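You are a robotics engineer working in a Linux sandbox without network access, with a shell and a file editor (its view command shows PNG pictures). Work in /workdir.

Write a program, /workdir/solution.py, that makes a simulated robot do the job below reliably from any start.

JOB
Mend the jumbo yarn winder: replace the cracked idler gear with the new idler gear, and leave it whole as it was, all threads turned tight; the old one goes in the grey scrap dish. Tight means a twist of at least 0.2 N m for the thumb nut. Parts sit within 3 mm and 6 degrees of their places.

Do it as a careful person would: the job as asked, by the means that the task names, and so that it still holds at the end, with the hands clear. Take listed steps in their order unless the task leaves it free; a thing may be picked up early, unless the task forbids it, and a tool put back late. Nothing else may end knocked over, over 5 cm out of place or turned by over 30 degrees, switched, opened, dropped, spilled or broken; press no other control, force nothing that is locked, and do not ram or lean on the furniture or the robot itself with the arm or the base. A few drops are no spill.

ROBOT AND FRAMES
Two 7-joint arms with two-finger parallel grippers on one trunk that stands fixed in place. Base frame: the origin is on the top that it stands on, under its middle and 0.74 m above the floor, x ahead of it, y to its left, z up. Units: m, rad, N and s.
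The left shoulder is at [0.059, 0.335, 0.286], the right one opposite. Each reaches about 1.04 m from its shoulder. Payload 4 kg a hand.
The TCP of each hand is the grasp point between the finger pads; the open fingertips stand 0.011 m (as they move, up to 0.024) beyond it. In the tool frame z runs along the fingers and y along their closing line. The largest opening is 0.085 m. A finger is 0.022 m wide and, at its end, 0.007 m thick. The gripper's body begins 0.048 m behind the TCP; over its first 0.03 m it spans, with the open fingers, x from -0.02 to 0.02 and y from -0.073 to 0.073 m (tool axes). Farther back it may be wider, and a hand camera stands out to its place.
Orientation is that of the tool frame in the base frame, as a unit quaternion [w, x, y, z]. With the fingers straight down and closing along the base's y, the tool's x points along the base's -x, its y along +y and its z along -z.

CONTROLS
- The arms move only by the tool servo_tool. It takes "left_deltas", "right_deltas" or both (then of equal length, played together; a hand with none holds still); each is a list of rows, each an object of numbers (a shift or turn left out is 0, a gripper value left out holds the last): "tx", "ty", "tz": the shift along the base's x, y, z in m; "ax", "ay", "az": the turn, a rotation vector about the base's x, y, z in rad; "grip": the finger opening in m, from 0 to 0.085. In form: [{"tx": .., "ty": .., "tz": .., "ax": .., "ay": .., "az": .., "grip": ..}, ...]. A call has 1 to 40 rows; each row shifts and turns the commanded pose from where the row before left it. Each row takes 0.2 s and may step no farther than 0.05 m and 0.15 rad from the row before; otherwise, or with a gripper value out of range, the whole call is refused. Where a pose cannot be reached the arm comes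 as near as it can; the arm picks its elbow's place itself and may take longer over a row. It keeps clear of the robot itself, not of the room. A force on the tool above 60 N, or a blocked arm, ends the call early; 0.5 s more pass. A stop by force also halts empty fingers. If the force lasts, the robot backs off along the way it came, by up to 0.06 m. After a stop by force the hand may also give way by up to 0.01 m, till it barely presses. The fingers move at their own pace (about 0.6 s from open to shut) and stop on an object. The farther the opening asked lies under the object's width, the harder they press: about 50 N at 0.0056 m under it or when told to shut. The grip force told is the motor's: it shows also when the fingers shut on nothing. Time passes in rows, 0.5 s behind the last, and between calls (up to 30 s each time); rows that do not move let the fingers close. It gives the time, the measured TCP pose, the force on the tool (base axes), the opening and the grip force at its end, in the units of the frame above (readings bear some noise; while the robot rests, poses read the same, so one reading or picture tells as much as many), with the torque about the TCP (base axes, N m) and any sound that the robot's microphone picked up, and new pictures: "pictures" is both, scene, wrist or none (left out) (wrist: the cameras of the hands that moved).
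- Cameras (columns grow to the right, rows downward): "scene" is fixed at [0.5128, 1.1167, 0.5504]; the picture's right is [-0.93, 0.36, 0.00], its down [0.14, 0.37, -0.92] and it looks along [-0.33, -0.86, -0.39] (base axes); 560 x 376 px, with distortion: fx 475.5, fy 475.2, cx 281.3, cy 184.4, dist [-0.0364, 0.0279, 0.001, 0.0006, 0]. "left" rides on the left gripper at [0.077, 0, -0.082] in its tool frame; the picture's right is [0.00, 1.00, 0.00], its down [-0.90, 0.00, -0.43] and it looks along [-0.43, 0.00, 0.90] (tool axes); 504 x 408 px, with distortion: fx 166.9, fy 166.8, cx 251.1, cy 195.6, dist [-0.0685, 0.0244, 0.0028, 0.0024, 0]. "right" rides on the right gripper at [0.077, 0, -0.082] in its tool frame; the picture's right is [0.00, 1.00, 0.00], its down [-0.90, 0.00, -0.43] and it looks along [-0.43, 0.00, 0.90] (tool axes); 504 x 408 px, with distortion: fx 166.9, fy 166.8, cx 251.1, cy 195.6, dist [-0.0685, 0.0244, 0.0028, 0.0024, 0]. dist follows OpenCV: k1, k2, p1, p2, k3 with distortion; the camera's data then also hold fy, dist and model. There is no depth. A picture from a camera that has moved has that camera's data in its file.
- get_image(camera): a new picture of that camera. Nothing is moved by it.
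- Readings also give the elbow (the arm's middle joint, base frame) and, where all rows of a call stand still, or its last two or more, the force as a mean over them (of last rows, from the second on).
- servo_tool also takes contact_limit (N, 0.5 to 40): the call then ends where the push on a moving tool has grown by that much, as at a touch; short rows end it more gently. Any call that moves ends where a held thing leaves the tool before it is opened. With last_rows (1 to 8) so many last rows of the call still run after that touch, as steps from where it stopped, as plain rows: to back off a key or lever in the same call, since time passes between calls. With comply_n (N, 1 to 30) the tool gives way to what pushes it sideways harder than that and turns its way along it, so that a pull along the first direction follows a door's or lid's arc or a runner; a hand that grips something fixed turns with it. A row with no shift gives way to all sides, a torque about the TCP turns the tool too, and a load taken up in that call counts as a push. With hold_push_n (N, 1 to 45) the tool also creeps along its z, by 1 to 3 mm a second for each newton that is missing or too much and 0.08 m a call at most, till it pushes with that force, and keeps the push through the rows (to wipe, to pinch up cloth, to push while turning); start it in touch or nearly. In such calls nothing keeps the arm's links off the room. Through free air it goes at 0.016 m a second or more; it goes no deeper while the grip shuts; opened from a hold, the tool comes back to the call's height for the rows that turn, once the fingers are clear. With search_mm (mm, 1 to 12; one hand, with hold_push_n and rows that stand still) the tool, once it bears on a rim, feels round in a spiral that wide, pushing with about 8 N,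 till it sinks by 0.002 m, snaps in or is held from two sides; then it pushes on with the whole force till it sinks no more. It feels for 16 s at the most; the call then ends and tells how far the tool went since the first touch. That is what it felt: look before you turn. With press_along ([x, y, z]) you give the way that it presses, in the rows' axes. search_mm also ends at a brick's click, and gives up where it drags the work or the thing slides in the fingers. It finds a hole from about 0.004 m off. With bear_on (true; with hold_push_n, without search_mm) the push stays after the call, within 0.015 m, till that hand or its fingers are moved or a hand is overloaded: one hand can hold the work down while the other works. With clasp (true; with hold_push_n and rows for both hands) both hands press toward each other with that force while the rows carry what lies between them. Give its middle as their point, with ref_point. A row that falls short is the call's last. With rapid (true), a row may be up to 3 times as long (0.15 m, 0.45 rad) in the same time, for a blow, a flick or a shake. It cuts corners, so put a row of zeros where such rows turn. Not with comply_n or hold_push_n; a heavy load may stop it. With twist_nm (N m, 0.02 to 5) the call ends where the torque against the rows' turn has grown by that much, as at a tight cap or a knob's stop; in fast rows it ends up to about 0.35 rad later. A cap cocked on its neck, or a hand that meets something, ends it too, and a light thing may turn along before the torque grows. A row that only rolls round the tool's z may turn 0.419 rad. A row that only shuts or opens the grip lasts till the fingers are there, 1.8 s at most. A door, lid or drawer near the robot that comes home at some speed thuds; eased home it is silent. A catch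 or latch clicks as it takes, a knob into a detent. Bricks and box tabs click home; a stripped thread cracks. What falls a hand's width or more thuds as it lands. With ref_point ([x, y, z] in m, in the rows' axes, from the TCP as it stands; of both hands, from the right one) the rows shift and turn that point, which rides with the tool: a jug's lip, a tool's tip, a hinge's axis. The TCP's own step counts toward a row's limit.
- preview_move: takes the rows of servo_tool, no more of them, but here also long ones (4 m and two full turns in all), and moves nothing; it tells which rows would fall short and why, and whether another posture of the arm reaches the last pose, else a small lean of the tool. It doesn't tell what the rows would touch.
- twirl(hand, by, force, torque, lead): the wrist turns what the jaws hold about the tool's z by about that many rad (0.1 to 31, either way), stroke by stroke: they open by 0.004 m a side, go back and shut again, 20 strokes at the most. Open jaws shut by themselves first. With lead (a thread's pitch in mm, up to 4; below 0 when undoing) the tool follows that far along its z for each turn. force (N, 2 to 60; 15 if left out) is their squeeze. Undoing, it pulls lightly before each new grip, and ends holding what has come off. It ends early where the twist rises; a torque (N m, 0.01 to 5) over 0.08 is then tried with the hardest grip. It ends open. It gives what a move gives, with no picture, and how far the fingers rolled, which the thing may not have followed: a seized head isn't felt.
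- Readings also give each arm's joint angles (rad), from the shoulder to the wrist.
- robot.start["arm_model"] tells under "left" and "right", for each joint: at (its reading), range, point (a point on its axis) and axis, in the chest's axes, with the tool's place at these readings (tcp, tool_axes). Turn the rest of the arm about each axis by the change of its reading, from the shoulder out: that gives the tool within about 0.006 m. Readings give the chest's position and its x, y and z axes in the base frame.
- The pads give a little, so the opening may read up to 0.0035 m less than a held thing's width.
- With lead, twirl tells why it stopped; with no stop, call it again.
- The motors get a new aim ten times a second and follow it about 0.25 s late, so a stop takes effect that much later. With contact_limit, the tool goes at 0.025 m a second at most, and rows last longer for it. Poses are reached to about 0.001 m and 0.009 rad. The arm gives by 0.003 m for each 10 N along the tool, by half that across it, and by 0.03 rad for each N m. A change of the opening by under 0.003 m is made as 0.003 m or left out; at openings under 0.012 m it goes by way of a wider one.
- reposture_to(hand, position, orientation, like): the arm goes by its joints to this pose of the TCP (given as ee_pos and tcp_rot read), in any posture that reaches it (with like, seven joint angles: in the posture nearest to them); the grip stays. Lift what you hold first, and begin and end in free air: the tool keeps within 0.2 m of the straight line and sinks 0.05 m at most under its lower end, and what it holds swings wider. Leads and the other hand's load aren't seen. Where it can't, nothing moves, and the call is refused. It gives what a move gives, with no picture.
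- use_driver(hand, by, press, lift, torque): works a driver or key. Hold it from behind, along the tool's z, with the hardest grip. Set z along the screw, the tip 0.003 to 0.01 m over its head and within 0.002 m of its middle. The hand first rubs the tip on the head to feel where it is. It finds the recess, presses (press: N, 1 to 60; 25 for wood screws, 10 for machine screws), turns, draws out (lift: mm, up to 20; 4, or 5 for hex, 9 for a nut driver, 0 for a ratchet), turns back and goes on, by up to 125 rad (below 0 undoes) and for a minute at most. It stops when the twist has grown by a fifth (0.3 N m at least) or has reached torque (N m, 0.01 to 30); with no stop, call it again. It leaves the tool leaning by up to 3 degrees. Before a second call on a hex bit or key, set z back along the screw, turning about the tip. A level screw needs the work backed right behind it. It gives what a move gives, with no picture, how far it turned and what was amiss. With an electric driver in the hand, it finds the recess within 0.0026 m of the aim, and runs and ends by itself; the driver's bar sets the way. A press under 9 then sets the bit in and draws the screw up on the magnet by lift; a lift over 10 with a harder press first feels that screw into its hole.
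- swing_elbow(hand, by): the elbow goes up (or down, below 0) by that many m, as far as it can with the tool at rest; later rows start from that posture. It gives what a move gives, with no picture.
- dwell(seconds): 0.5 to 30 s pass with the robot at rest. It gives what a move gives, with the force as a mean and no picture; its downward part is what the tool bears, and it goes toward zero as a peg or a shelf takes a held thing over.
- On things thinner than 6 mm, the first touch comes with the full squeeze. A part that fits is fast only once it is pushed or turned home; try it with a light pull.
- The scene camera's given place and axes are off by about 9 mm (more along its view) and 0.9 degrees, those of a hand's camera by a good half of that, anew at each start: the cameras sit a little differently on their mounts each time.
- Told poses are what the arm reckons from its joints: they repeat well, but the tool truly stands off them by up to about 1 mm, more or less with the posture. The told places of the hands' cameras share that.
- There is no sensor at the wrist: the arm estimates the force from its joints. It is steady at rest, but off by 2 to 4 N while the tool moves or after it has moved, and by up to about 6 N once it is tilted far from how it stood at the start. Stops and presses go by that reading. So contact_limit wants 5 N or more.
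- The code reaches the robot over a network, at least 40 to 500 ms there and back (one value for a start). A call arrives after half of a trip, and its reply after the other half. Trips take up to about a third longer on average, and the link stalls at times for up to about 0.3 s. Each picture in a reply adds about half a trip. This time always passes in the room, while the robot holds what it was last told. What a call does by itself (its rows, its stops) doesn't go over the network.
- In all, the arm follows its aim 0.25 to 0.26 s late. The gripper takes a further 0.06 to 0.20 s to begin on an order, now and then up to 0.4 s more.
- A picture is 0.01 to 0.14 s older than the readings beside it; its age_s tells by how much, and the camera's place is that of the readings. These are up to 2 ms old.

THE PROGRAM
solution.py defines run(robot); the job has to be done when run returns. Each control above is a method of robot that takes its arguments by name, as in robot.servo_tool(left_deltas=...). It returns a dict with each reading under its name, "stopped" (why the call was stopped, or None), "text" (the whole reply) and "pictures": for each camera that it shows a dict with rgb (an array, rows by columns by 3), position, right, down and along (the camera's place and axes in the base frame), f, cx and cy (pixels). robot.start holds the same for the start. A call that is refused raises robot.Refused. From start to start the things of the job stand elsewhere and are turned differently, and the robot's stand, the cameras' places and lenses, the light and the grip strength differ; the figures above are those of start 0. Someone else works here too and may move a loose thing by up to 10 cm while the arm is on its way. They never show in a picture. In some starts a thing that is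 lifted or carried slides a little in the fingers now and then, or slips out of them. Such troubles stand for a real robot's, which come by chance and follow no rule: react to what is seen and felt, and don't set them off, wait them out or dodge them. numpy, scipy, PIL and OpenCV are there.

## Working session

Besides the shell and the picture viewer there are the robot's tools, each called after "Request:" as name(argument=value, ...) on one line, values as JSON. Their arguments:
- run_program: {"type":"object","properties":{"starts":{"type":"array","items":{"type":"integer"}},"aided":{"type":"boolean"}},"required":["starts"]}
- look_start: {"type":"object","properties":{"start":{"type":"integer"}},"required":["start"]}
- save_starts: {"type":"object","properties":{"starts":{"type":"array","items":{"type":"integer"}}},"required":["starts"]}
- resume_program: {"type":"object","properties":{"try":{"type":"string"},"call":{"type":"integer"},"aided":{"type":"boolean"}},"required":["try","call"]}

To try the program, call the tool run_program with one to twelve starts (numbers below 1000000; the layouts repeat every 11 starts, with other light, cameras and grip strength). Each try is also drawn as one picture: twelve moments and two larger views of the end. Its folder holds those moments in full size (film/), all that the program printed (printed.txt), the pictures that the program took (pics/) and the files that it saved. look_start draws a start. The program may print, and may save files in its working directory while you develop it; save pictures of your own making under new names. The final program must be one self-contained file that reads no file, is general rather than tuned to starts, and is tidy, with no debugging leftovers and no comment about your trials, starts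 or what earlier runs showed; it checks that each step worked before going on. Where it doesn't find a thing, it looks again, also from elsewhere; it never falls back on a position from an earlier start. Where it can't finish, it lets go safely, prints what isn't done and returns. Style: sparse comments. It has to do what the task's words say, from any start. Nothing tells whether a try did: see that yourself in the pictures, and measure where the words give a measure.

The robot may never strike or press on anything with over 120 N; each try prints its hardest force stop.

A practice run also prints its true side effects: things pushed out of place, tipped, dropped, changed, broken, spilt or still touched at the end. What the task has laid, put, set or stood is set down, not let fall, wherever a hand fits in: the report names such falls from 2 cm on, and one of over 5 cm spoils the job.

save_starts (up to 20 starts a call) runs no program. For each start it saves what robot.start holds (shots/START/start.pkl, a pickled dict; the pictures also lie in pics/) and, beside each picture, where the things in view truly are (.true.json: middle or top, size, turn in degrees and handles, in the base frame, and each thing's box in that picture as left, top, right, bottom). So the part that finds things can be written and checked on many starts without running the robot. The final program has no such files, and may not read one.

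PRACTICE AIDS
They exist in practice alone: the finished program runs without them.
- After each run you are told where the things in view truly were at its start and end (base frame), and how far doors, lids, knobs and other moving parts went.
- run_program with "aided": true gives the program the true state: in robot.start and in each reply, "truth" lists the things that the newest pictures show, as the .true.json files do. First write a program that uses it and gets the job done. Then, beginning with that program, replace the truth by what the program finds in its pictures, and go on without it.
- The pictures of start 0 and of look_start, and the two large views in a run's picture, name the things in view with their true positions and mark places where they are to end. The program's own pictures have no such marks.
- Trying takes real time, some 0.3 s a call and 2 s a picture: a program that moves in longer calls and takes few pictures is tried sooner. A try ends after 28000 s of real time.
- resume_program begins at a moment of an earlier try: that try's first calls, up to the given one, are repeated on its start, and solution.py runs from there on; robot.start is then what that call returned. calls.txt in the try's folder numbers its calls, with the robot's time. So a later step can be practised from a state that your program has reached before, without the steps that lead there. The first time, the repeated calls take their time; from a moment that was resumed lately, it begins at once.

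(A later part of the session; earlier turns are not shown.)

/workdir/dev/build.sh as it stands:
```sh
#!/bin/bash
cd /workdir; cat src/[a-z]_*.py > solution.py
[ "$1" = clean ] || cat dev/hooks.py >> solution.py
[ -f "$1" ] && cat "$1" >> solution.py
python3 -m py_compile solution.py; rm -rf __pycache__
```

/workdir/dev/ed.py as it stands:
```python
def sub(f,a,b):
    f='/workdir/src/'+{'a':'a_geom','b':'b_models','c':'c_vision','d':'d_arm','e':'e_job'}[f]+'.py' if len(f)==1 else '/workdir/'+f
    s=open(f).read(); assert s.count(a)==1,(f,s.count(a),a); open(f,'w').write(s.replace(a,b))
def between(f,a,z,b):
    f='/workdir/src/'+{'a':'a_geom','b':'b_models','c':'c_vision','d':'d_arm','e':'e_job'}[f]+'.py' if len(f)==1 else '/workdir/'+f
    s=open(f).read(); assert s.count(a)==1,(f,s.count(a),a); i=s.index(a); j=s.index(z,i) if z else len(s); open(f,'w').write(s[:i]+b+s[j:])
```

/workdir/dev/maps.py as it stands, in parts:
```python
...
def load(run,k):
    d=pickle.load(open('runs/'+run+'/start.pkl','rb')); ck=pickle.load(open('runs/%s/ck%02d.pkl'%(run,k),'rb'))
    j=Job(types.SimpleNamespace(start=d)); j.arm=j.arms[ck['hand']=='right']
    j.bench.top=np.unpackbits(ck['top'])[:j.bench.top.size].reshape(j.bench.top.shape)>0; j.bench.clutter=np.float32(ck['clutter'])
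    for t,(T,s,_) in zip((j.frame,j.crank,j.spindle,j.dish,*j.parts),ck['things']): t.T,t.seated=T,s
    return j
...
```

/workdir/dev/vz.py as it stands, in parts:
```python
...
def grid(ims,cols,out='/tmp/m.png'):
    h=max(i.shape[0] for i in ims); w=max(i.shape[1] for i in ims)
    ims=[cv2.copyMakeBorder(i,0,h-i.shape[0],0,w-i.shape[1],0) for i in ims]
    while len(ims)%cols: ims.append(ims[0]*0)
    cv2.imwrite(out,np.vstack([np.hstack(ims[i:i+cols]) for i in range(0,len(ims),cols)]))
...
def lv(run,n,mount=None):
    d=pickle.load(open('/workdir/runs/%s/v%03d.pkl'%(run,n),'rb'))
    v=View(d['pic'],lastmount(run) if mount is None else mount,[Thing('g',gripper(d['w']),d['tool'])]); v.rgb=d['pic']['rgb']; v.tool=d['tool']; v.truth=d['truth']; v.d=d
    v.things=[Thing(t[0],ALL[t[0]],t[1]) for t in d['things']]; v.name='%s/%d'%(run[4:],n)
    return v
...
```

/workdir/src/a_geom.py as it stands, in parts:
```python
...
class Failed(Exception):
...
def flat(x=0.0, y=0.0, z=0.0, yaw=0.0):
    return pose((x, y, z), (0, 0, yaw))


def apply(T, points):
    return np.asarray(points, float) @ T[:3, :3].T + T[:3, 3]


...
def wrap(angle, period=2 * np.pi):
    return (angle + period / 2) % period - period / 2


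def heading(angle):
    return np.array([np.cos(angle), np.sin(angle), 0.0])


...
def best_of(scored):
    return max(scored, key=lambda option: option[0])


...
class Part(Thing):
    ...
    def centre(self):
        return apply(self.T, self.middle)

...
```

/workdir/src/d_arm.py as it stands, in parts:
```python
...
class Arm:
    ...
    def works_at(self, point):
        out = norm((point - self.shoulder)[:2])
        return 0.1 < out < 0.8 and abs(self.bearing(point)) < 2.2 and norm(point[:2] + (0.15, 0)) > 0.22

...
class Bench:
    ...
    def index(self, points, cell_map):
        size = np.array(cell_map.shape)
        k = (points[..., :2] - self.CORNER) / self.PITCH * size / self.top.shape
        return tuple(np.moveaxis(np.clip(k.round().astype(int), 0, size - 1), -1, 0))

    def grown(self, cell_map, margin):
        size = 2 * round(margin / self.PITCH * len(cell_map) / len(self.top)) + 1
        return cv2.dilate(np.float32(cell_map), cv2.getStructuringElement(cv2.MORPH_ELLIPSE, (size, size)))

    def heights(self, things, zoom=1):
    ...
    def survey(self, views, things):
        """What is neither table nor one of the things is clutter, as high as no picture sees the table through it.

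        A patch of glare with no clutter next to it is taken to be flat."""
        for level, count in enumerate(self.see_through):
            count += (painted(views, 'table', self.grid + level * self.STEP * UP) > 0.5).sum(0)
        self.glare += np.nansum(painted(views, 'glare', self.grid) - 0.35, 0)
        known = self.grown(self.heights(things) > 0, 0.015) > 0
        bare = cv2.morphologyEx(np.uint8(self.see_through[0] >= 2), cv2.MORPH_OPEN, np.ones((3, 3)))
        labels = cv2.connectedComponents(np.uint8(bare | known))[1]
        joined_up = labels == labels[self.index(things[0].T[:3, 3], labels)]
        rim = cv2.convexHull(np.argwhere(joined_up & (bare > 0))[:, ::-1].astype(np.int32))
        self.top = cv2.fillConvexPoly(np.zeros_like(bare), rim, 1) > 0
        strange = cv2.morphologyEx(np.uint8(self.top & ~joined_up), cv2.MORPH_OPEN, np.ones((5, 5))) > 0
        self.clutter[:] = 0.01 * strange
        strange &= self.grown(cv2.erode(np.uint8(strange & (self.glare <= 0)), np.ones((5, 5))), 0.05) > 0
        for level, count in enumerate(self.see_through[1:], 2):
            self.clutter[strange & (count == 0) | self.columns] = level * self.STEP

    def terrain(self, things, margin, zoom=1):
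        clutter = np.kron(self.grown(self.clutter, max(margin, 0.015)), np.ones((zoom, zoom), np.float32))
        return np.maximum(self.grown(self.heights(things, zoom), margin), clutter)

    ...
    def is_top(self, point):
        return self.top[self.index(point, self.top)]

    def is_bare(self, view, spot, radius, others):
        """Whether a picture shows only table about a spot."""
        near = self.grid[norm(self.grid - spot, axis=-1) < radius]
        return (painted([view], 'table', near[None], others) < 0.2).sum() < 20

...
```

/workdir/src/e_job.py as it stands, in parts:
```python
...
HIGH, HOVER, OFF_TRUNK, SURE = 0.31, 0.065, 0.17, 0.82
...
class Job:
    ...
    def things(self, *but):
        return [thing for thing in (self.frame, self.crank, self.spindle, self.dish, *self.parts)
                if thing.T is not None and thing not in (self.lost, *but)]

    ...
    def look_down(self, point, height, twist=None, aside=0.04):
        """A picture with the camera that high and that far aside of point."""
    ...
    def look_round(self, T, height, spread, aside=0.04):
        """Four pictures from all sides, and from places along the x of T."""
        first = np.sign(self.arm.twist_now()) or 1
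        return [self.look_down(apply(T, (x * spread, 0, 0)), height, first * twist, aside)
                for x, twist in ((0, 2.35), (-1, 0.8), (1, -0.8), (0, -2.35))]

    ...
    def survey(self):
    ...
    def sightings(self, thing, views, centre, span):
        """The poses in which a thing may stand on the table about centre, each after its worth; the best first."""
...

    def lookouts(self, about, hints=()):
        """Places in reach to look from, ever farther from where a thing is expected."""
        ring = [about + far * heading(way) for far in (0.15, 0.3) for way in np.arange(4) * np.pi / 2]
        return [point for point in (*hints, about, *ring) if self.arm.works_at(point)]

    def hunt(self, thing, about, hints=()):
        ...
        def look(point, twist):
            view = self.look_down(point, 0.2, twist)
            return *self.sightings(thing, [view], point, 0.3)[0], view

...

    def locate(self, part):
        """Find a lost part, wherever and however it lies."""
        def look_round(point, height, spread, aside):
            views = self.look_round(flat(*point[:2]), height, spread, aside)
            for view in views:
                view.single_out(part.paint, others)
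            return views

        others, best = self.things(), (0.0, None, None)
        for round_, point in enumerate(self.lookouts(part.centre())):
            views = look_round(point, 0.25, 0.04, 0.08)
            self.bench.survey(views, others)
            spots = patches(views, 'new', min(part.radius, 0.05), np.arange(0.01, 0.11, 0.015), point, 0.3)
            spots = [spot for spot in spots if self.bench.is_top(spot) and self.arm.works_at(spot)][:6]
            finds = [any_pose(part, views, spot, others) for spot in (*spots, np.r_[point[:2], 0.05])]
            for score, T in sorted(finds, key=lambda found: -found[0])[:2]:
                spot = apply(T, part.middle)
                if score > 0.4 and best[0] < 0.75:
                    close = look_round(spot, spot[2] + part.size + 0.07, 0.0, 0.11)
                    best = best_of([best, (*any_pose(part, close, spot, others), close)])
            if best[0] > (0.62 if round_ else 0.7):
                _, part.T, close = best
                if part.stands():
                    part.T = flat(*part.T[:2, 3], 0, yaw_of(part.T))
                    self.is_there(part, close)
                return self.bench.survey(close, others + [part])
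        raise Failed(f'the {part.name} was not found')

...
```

View /tmp/m.png

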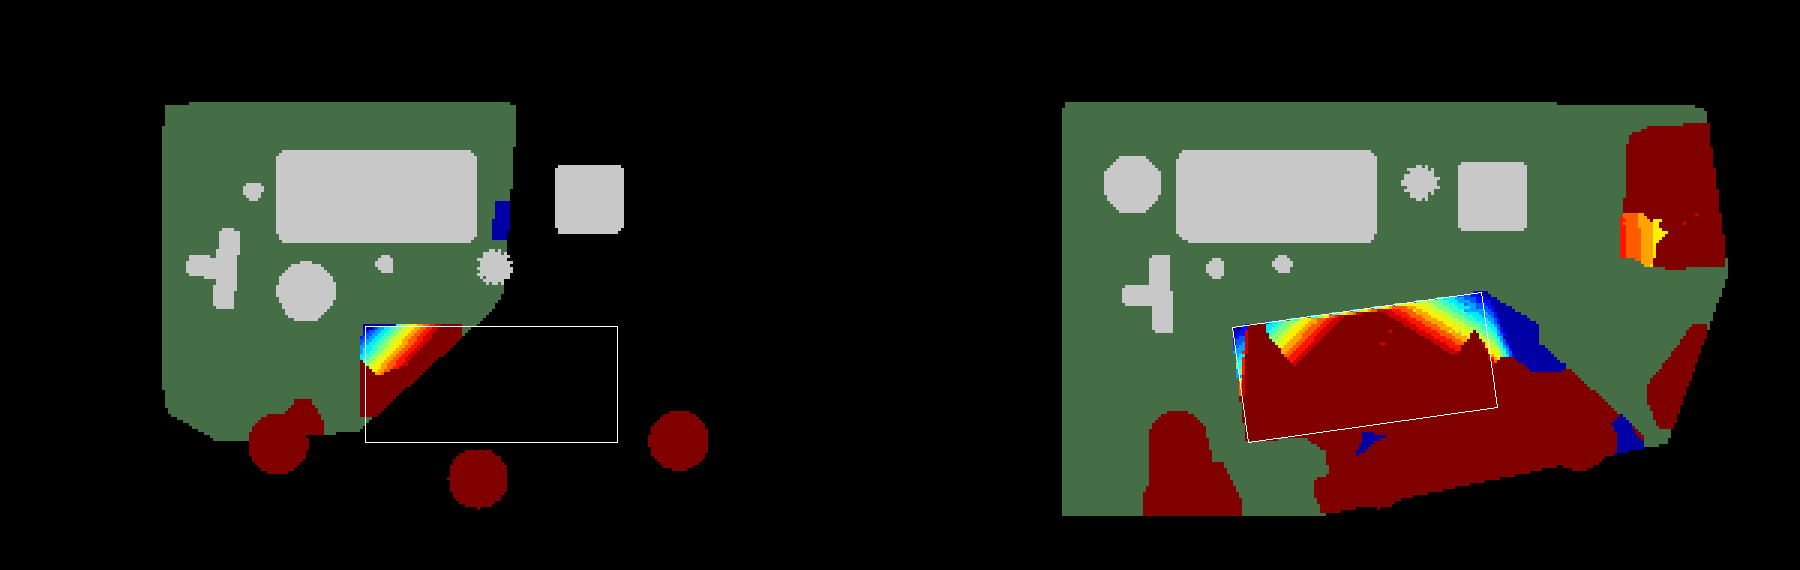

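```bash
cd /workdir && cat > dev/m3.py <<'E'
from maps import *
from multiprocessing import Pool
def one(run):
    try: j=load(run,1)
    except Exception as e: return run+' -',None
    b=j.bench; V=[lv(run,n) for n in range(4)]
    b.survey(V+j.first_views[1:],j.things())
    st=pickle.load(open('runs/'+run+'/start.pkl','rb')); lo=''
    for x in st.get('truth',[])+sum((v.truth or [] for v in V),[]):
        if 'leaflet' in x['name']:
            s=np.array(x['size'])/2; u,w=np.meshgrid(np.linspace(-1,1,30),np.linspace(0,1,10))
            T=flat(*x['centre'][:2],0,np.radians(x['yaw']))
            P=apply(T,np.c_[u.ravel()*s[0],(w.ravel()*1.6-1)*s[1],w.ravel()*0.26]); t=b.terrain([],0.015)
            lo='%.2f'%np.mean(P[:,2]-t[b.index(P,t)]>0.02); break
    im=cv2.applyColorMap(np.uint8(b.clutter/0.28*255),cv2.COLORMAP_JET); im[(b.clutter==0)]=(0,0,0); im[(b.clutter==0)&b.top]=(70,110,70); im[b.heights(j.things())>0]=200
    return '%s top %d tall %d open %s'%(run,b.top.sum(),(b.clutter>0.1).sum(),lo),im[50:280,40:420][::-1,::-1].copy()
cv2.setNumThreads(1)
with Pool(2) as p: R=p.map(one,[r[5:] for r in sys.argv[1:]],1)
print('\n'.join(r[0].ljust(48) for r in R)); grid([r[1] for r in R if r[1] is not None],4)
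E
dev/py dev/m3.py runs/040* runs/037* runs/032* > /tmp/A.txt
cat > dev/_e.py <<'E'
from ed import *
between('d',"        bare = cv2.morphologyEx(np.uint8(self.see_through[0]","        self.clutter[:] = 0.01 * strange","""        bare = cv2.morphologyEx(np.uint8(self.see_through[0] >= 2), cv2.MORPH_OPEN, np.ones((3, 3))) > 0
        labels = cv2.connectedComponents(np.uint8(bare | known | (self.grown(self.glare > 0, 0.015) > 0)))[1]
        joined_up = (bare | known) & (labels == labels[self.index(things[0].T[:3, 3], labels)])
        rim = cv2.convexHull(np.argwhere(joined_up & bare)[:, ::-1].astype(np.int32))
        self.top = cv2.fillConvexPoly(np.zeros(bare.shape, np.uint8), rim, 1) > 0
""")
sub('e',"view = self.look_down(point, 0.2, twist)","view = self.look_down(point, 0.2 if self.bench.is_top(point) else HIGH, twist)")
E
dev/py dev/_e.py; dev/py dev/m3.py runs/040* runs/037* runs/032* > /tmp/B.txt; paste /tmp/A.txt /tmp/B.txt
```

```text
040_start200 top 23192 tall 7236 open 0.12      	
040_start204 top 18393 tall 4024 open 0.50      	
040_start211 top 21428 tall 5553 open 0.12      	
040_start212 top 11568 tall 1584 open 0.66      	
040_start311 top 23081 tall 6257 open 0.00      	
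040_start50 top 13384 tall 2140 open 0.61       	
037_start133 top 21912 tall 4613 open 0.04      	
037_start141 top 29062 tall 7391 open 0.53      	
037_start16 top 24055 tall 7323 open 0.00       	
037_start200 top 23149 tall 7212 open 0.12      	
037_start210 top 21141 tall 4207 open 0.14      	
037_start212 top 11561 tall 1589 open 0.66      	
037_start216 top 25714 tall 7703 open 0.00      	
037_start37 top 30602 tall 9774 open 0.00       	
032_start130 top 27932 tall 10929 open 0.00     	
032_start131 top 26660 tall 8240 open 0.00      	
032_start132 top 23688 tall 7053 open           	
032_start133 top 21933 tall 4607 open 0.04      	
032_start134 top 24093 tall 7872 open 0.07      	
032_start135 top 25398 tall 6810 open 0.00      	
032_start136 top 19277 tall 4856 open 0.16      	
032_start137 top 24148 tall 7252 open 0.00      	
032_start138 top 22502 tall 6807 open 0.26      	
032_start139 top 16438 tall 2980 open 0.30      	
032_start140 top 17911 tall 3749 open 0.63      	
032_start141 top 42585 tall 12680 open          	multiprocessing.pool.RemoteTraceback: 
"""
Traceback (most recent call last):
  File "/workdir/dev/m3.py", line 7, in one
    b.survey(V+j.first_views[1:],j.things())
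    ~~~~~~~~^^^^^^^^^^^^^^^^^^^^^^^^^^^^^^^^
  File "/workdir/src/d_arm.py", line 238, in survey
    self.clutter[:] = 0.01 * strange
                             ^^^^^^^
UnboundLocalError: cannot access local variable 'strange' where it is not associated with a value
"""

The above exception was the direct cause of the following exception:

Traceback (most recent call last):
  File "/workdir/dev/m3.py", line 18, in <module>
    with Pool(2) as p: R=p.map(one,[r[5:] for r in sys.argv[1:]],1)
                         ~~~~~^^^^^^^^^^^^^^^^^^^^^^^^^^^^^^^^^^^^^
UnboundLocalError: cannot access local variable 'strange' where it is not associated with a value
```

View /tmp/m.png

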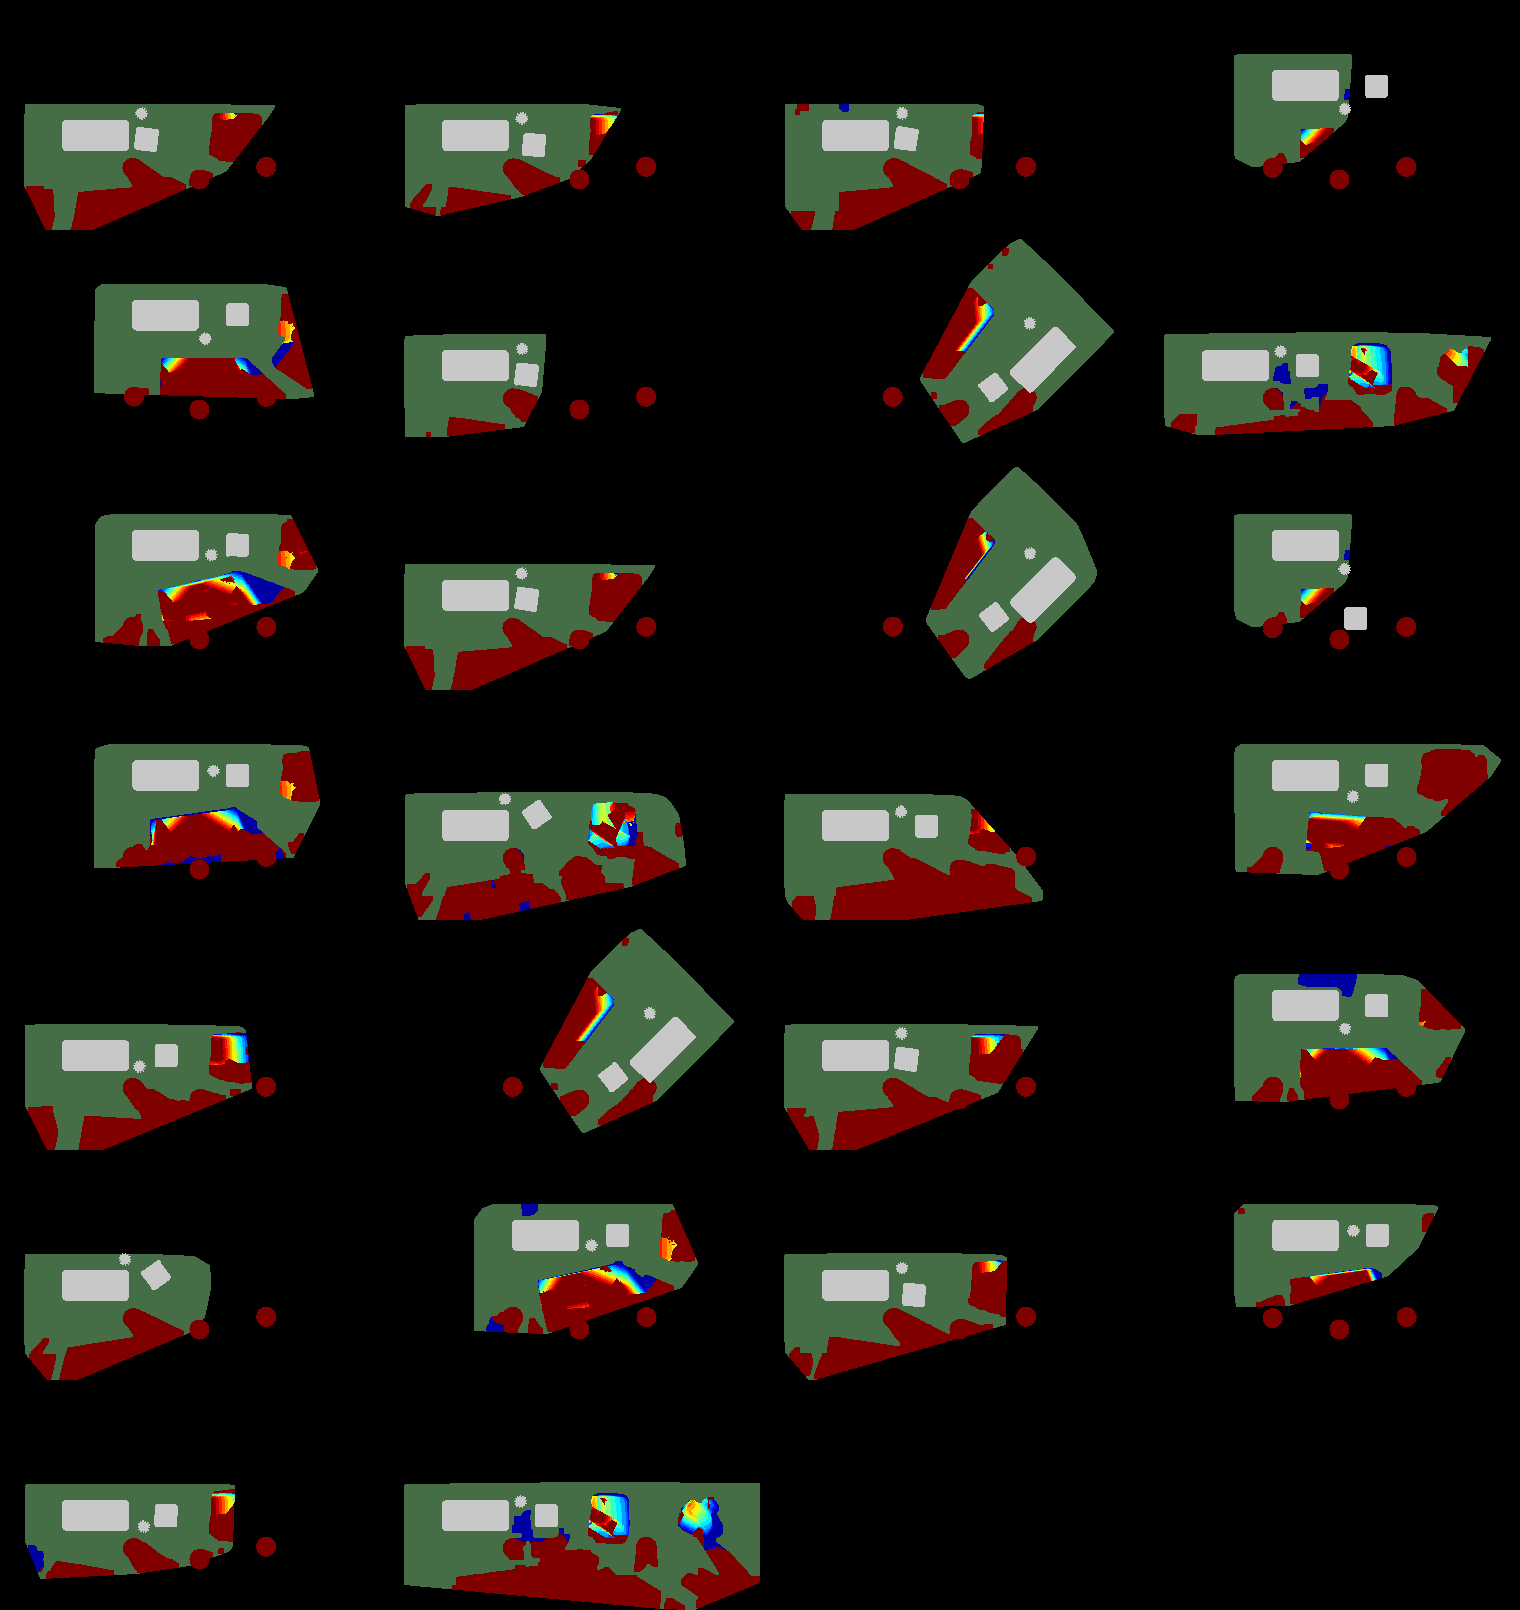

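```bash
cd /workdir && cat > dev/_e.py <<'E'
from ed import *
sub('d',"        self.clutter[:] = 0.01 * strange","""        strange = cv2.morphologyEx(np.uint8(self.top & ~joined_up), cv2.MORPH_OPEN, np.ones((5, 5))) > 0
        self.clutter[:] = 0.01 * strange""")
between('e',"    def lookouts(","    def locate(",'''    def lookouts(self, about, height, hints=()):
        """Places and heights to look from, ever farther from where a thing is expected; high over unknown ground."""
        ring = [about + far * heading(way) for far in (0.15, 0.3) for way in np.arange(4) * np.pi / 2]
        return [(point, height if self.bench.is_top(point) else HIGH)
                for point in (*hints, about, *ring) if self.arm.works_at(point)]

    def hunt(self, thing, about, hints=()):
        """Look for a thing from above, from more places while it isn't found; gives the picture that shows it."""
        def look(point, height, twist):
            view = self.look_down(point, height, twist)
            return *self.sightings(thing, [view], point, 0.3)[0], view

        best = (0.0, None, None)
        for k, (point, height) in enumerate(self.lookouts(about, 0.2, hints)):
            twist = (0.0, 1.5, -1.5)[k % 3]
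            score, T, _ = look(point, height, twist)
            if score > 0.5 and self.arm.works_at(T[:3, 3]):
                best = best_of([best, look(T[:3, 3], 0.2, wrap(twist + 1.5, 4.5))])
            if best[0] > SURE + 0.1 - 0.025 * k:
                thing.T = best[1]
                return best[2]
        raise Failed(f'the {thing.name} was not found')

''')
sub('e',"""        for round_, point in enumerate(self.lookouts(part.centre())):
            views = look_round(point, 0.25, 0.04, 0.08)""","""        for round_, (point, height) in enumerate(self.lookouts(part.centre(), 0.25)):
            views = look_round(point, height, 0.04, 0.08)""")
E
dev/py dev/_e.py; dev/py dev/m3.py runs/040* runs/037* runs/032* > /tmp/B.txt; paste /tmp/A.txt /tmp/B.txt | awk '$3!=$10'; dev/py dev/m3.py runs/040_start{212,50,200,211} runs/037_start141 runs/032_start{135,137,140} >/dev/null
```

```text
040_start212 top 11568 tall 1584 open 0.66      	040_start212 top 23640 tall 5580 open 0.35      
040_start50 top 13384 tall 2140 open 0.61       	040_start50 top 17087 tall 3639 open 0.61       
037_start212 top 11561 tall 1589 open 0.66      	037_start212 top 23716 tall 6512 open 0.37      
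032_start132 top 23688 tall 7053 open           	032_start132 top 23688 tall 7053 open           
032_start135 top 25398 tall 6810 open 0.00      	032_start135 top 25746 tall 6810 open 0.00      
032_start141 top 42585 tall 12680 open          	032_start141 top 42585 tall 12527 open          
```

View /tmp/m.png

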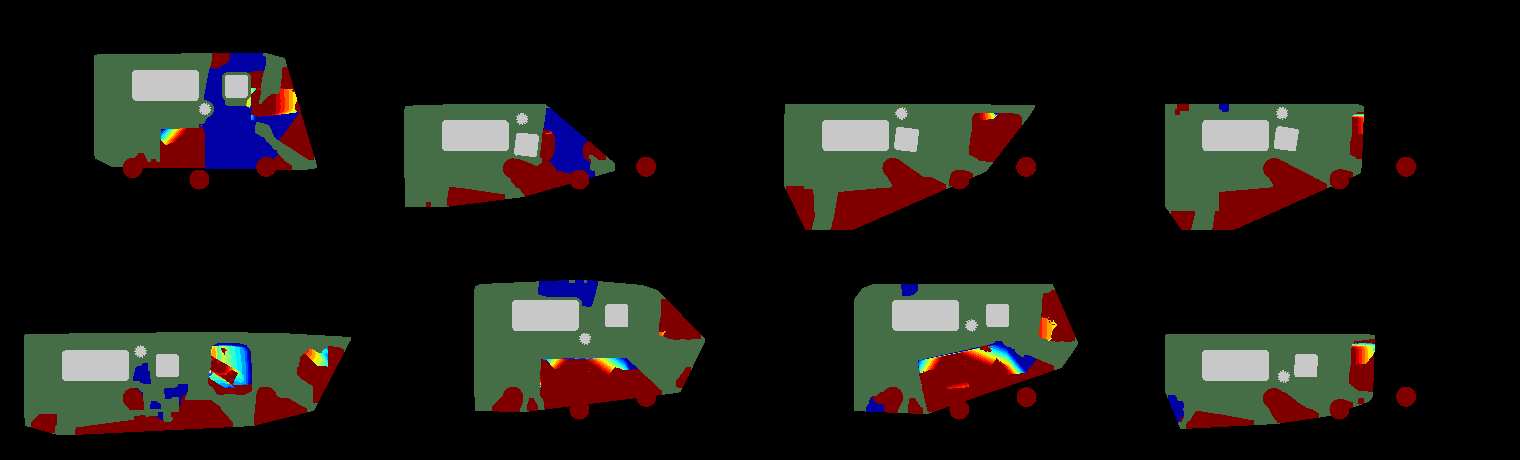

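```bash
cd /workdir && cat > dev/_e.py <<'E'
from ed import *
sub('d',"""    def is_bare(self""","""    def is_clear(self, point):
        return self.is_top(point) and not self.clutter[self.index(point, self.clutter)]

    def is_bare(self""")
sub('e',"height if self.bench.is_top(point) else HIGH","height if self.bench.is_clear(point) else HIGH")
E
dev/py dev/_e.py; dev/build.sh; awk 'length>120 {print FILENAME": "FNR}' src/*.py
```

```text
(no output)
```

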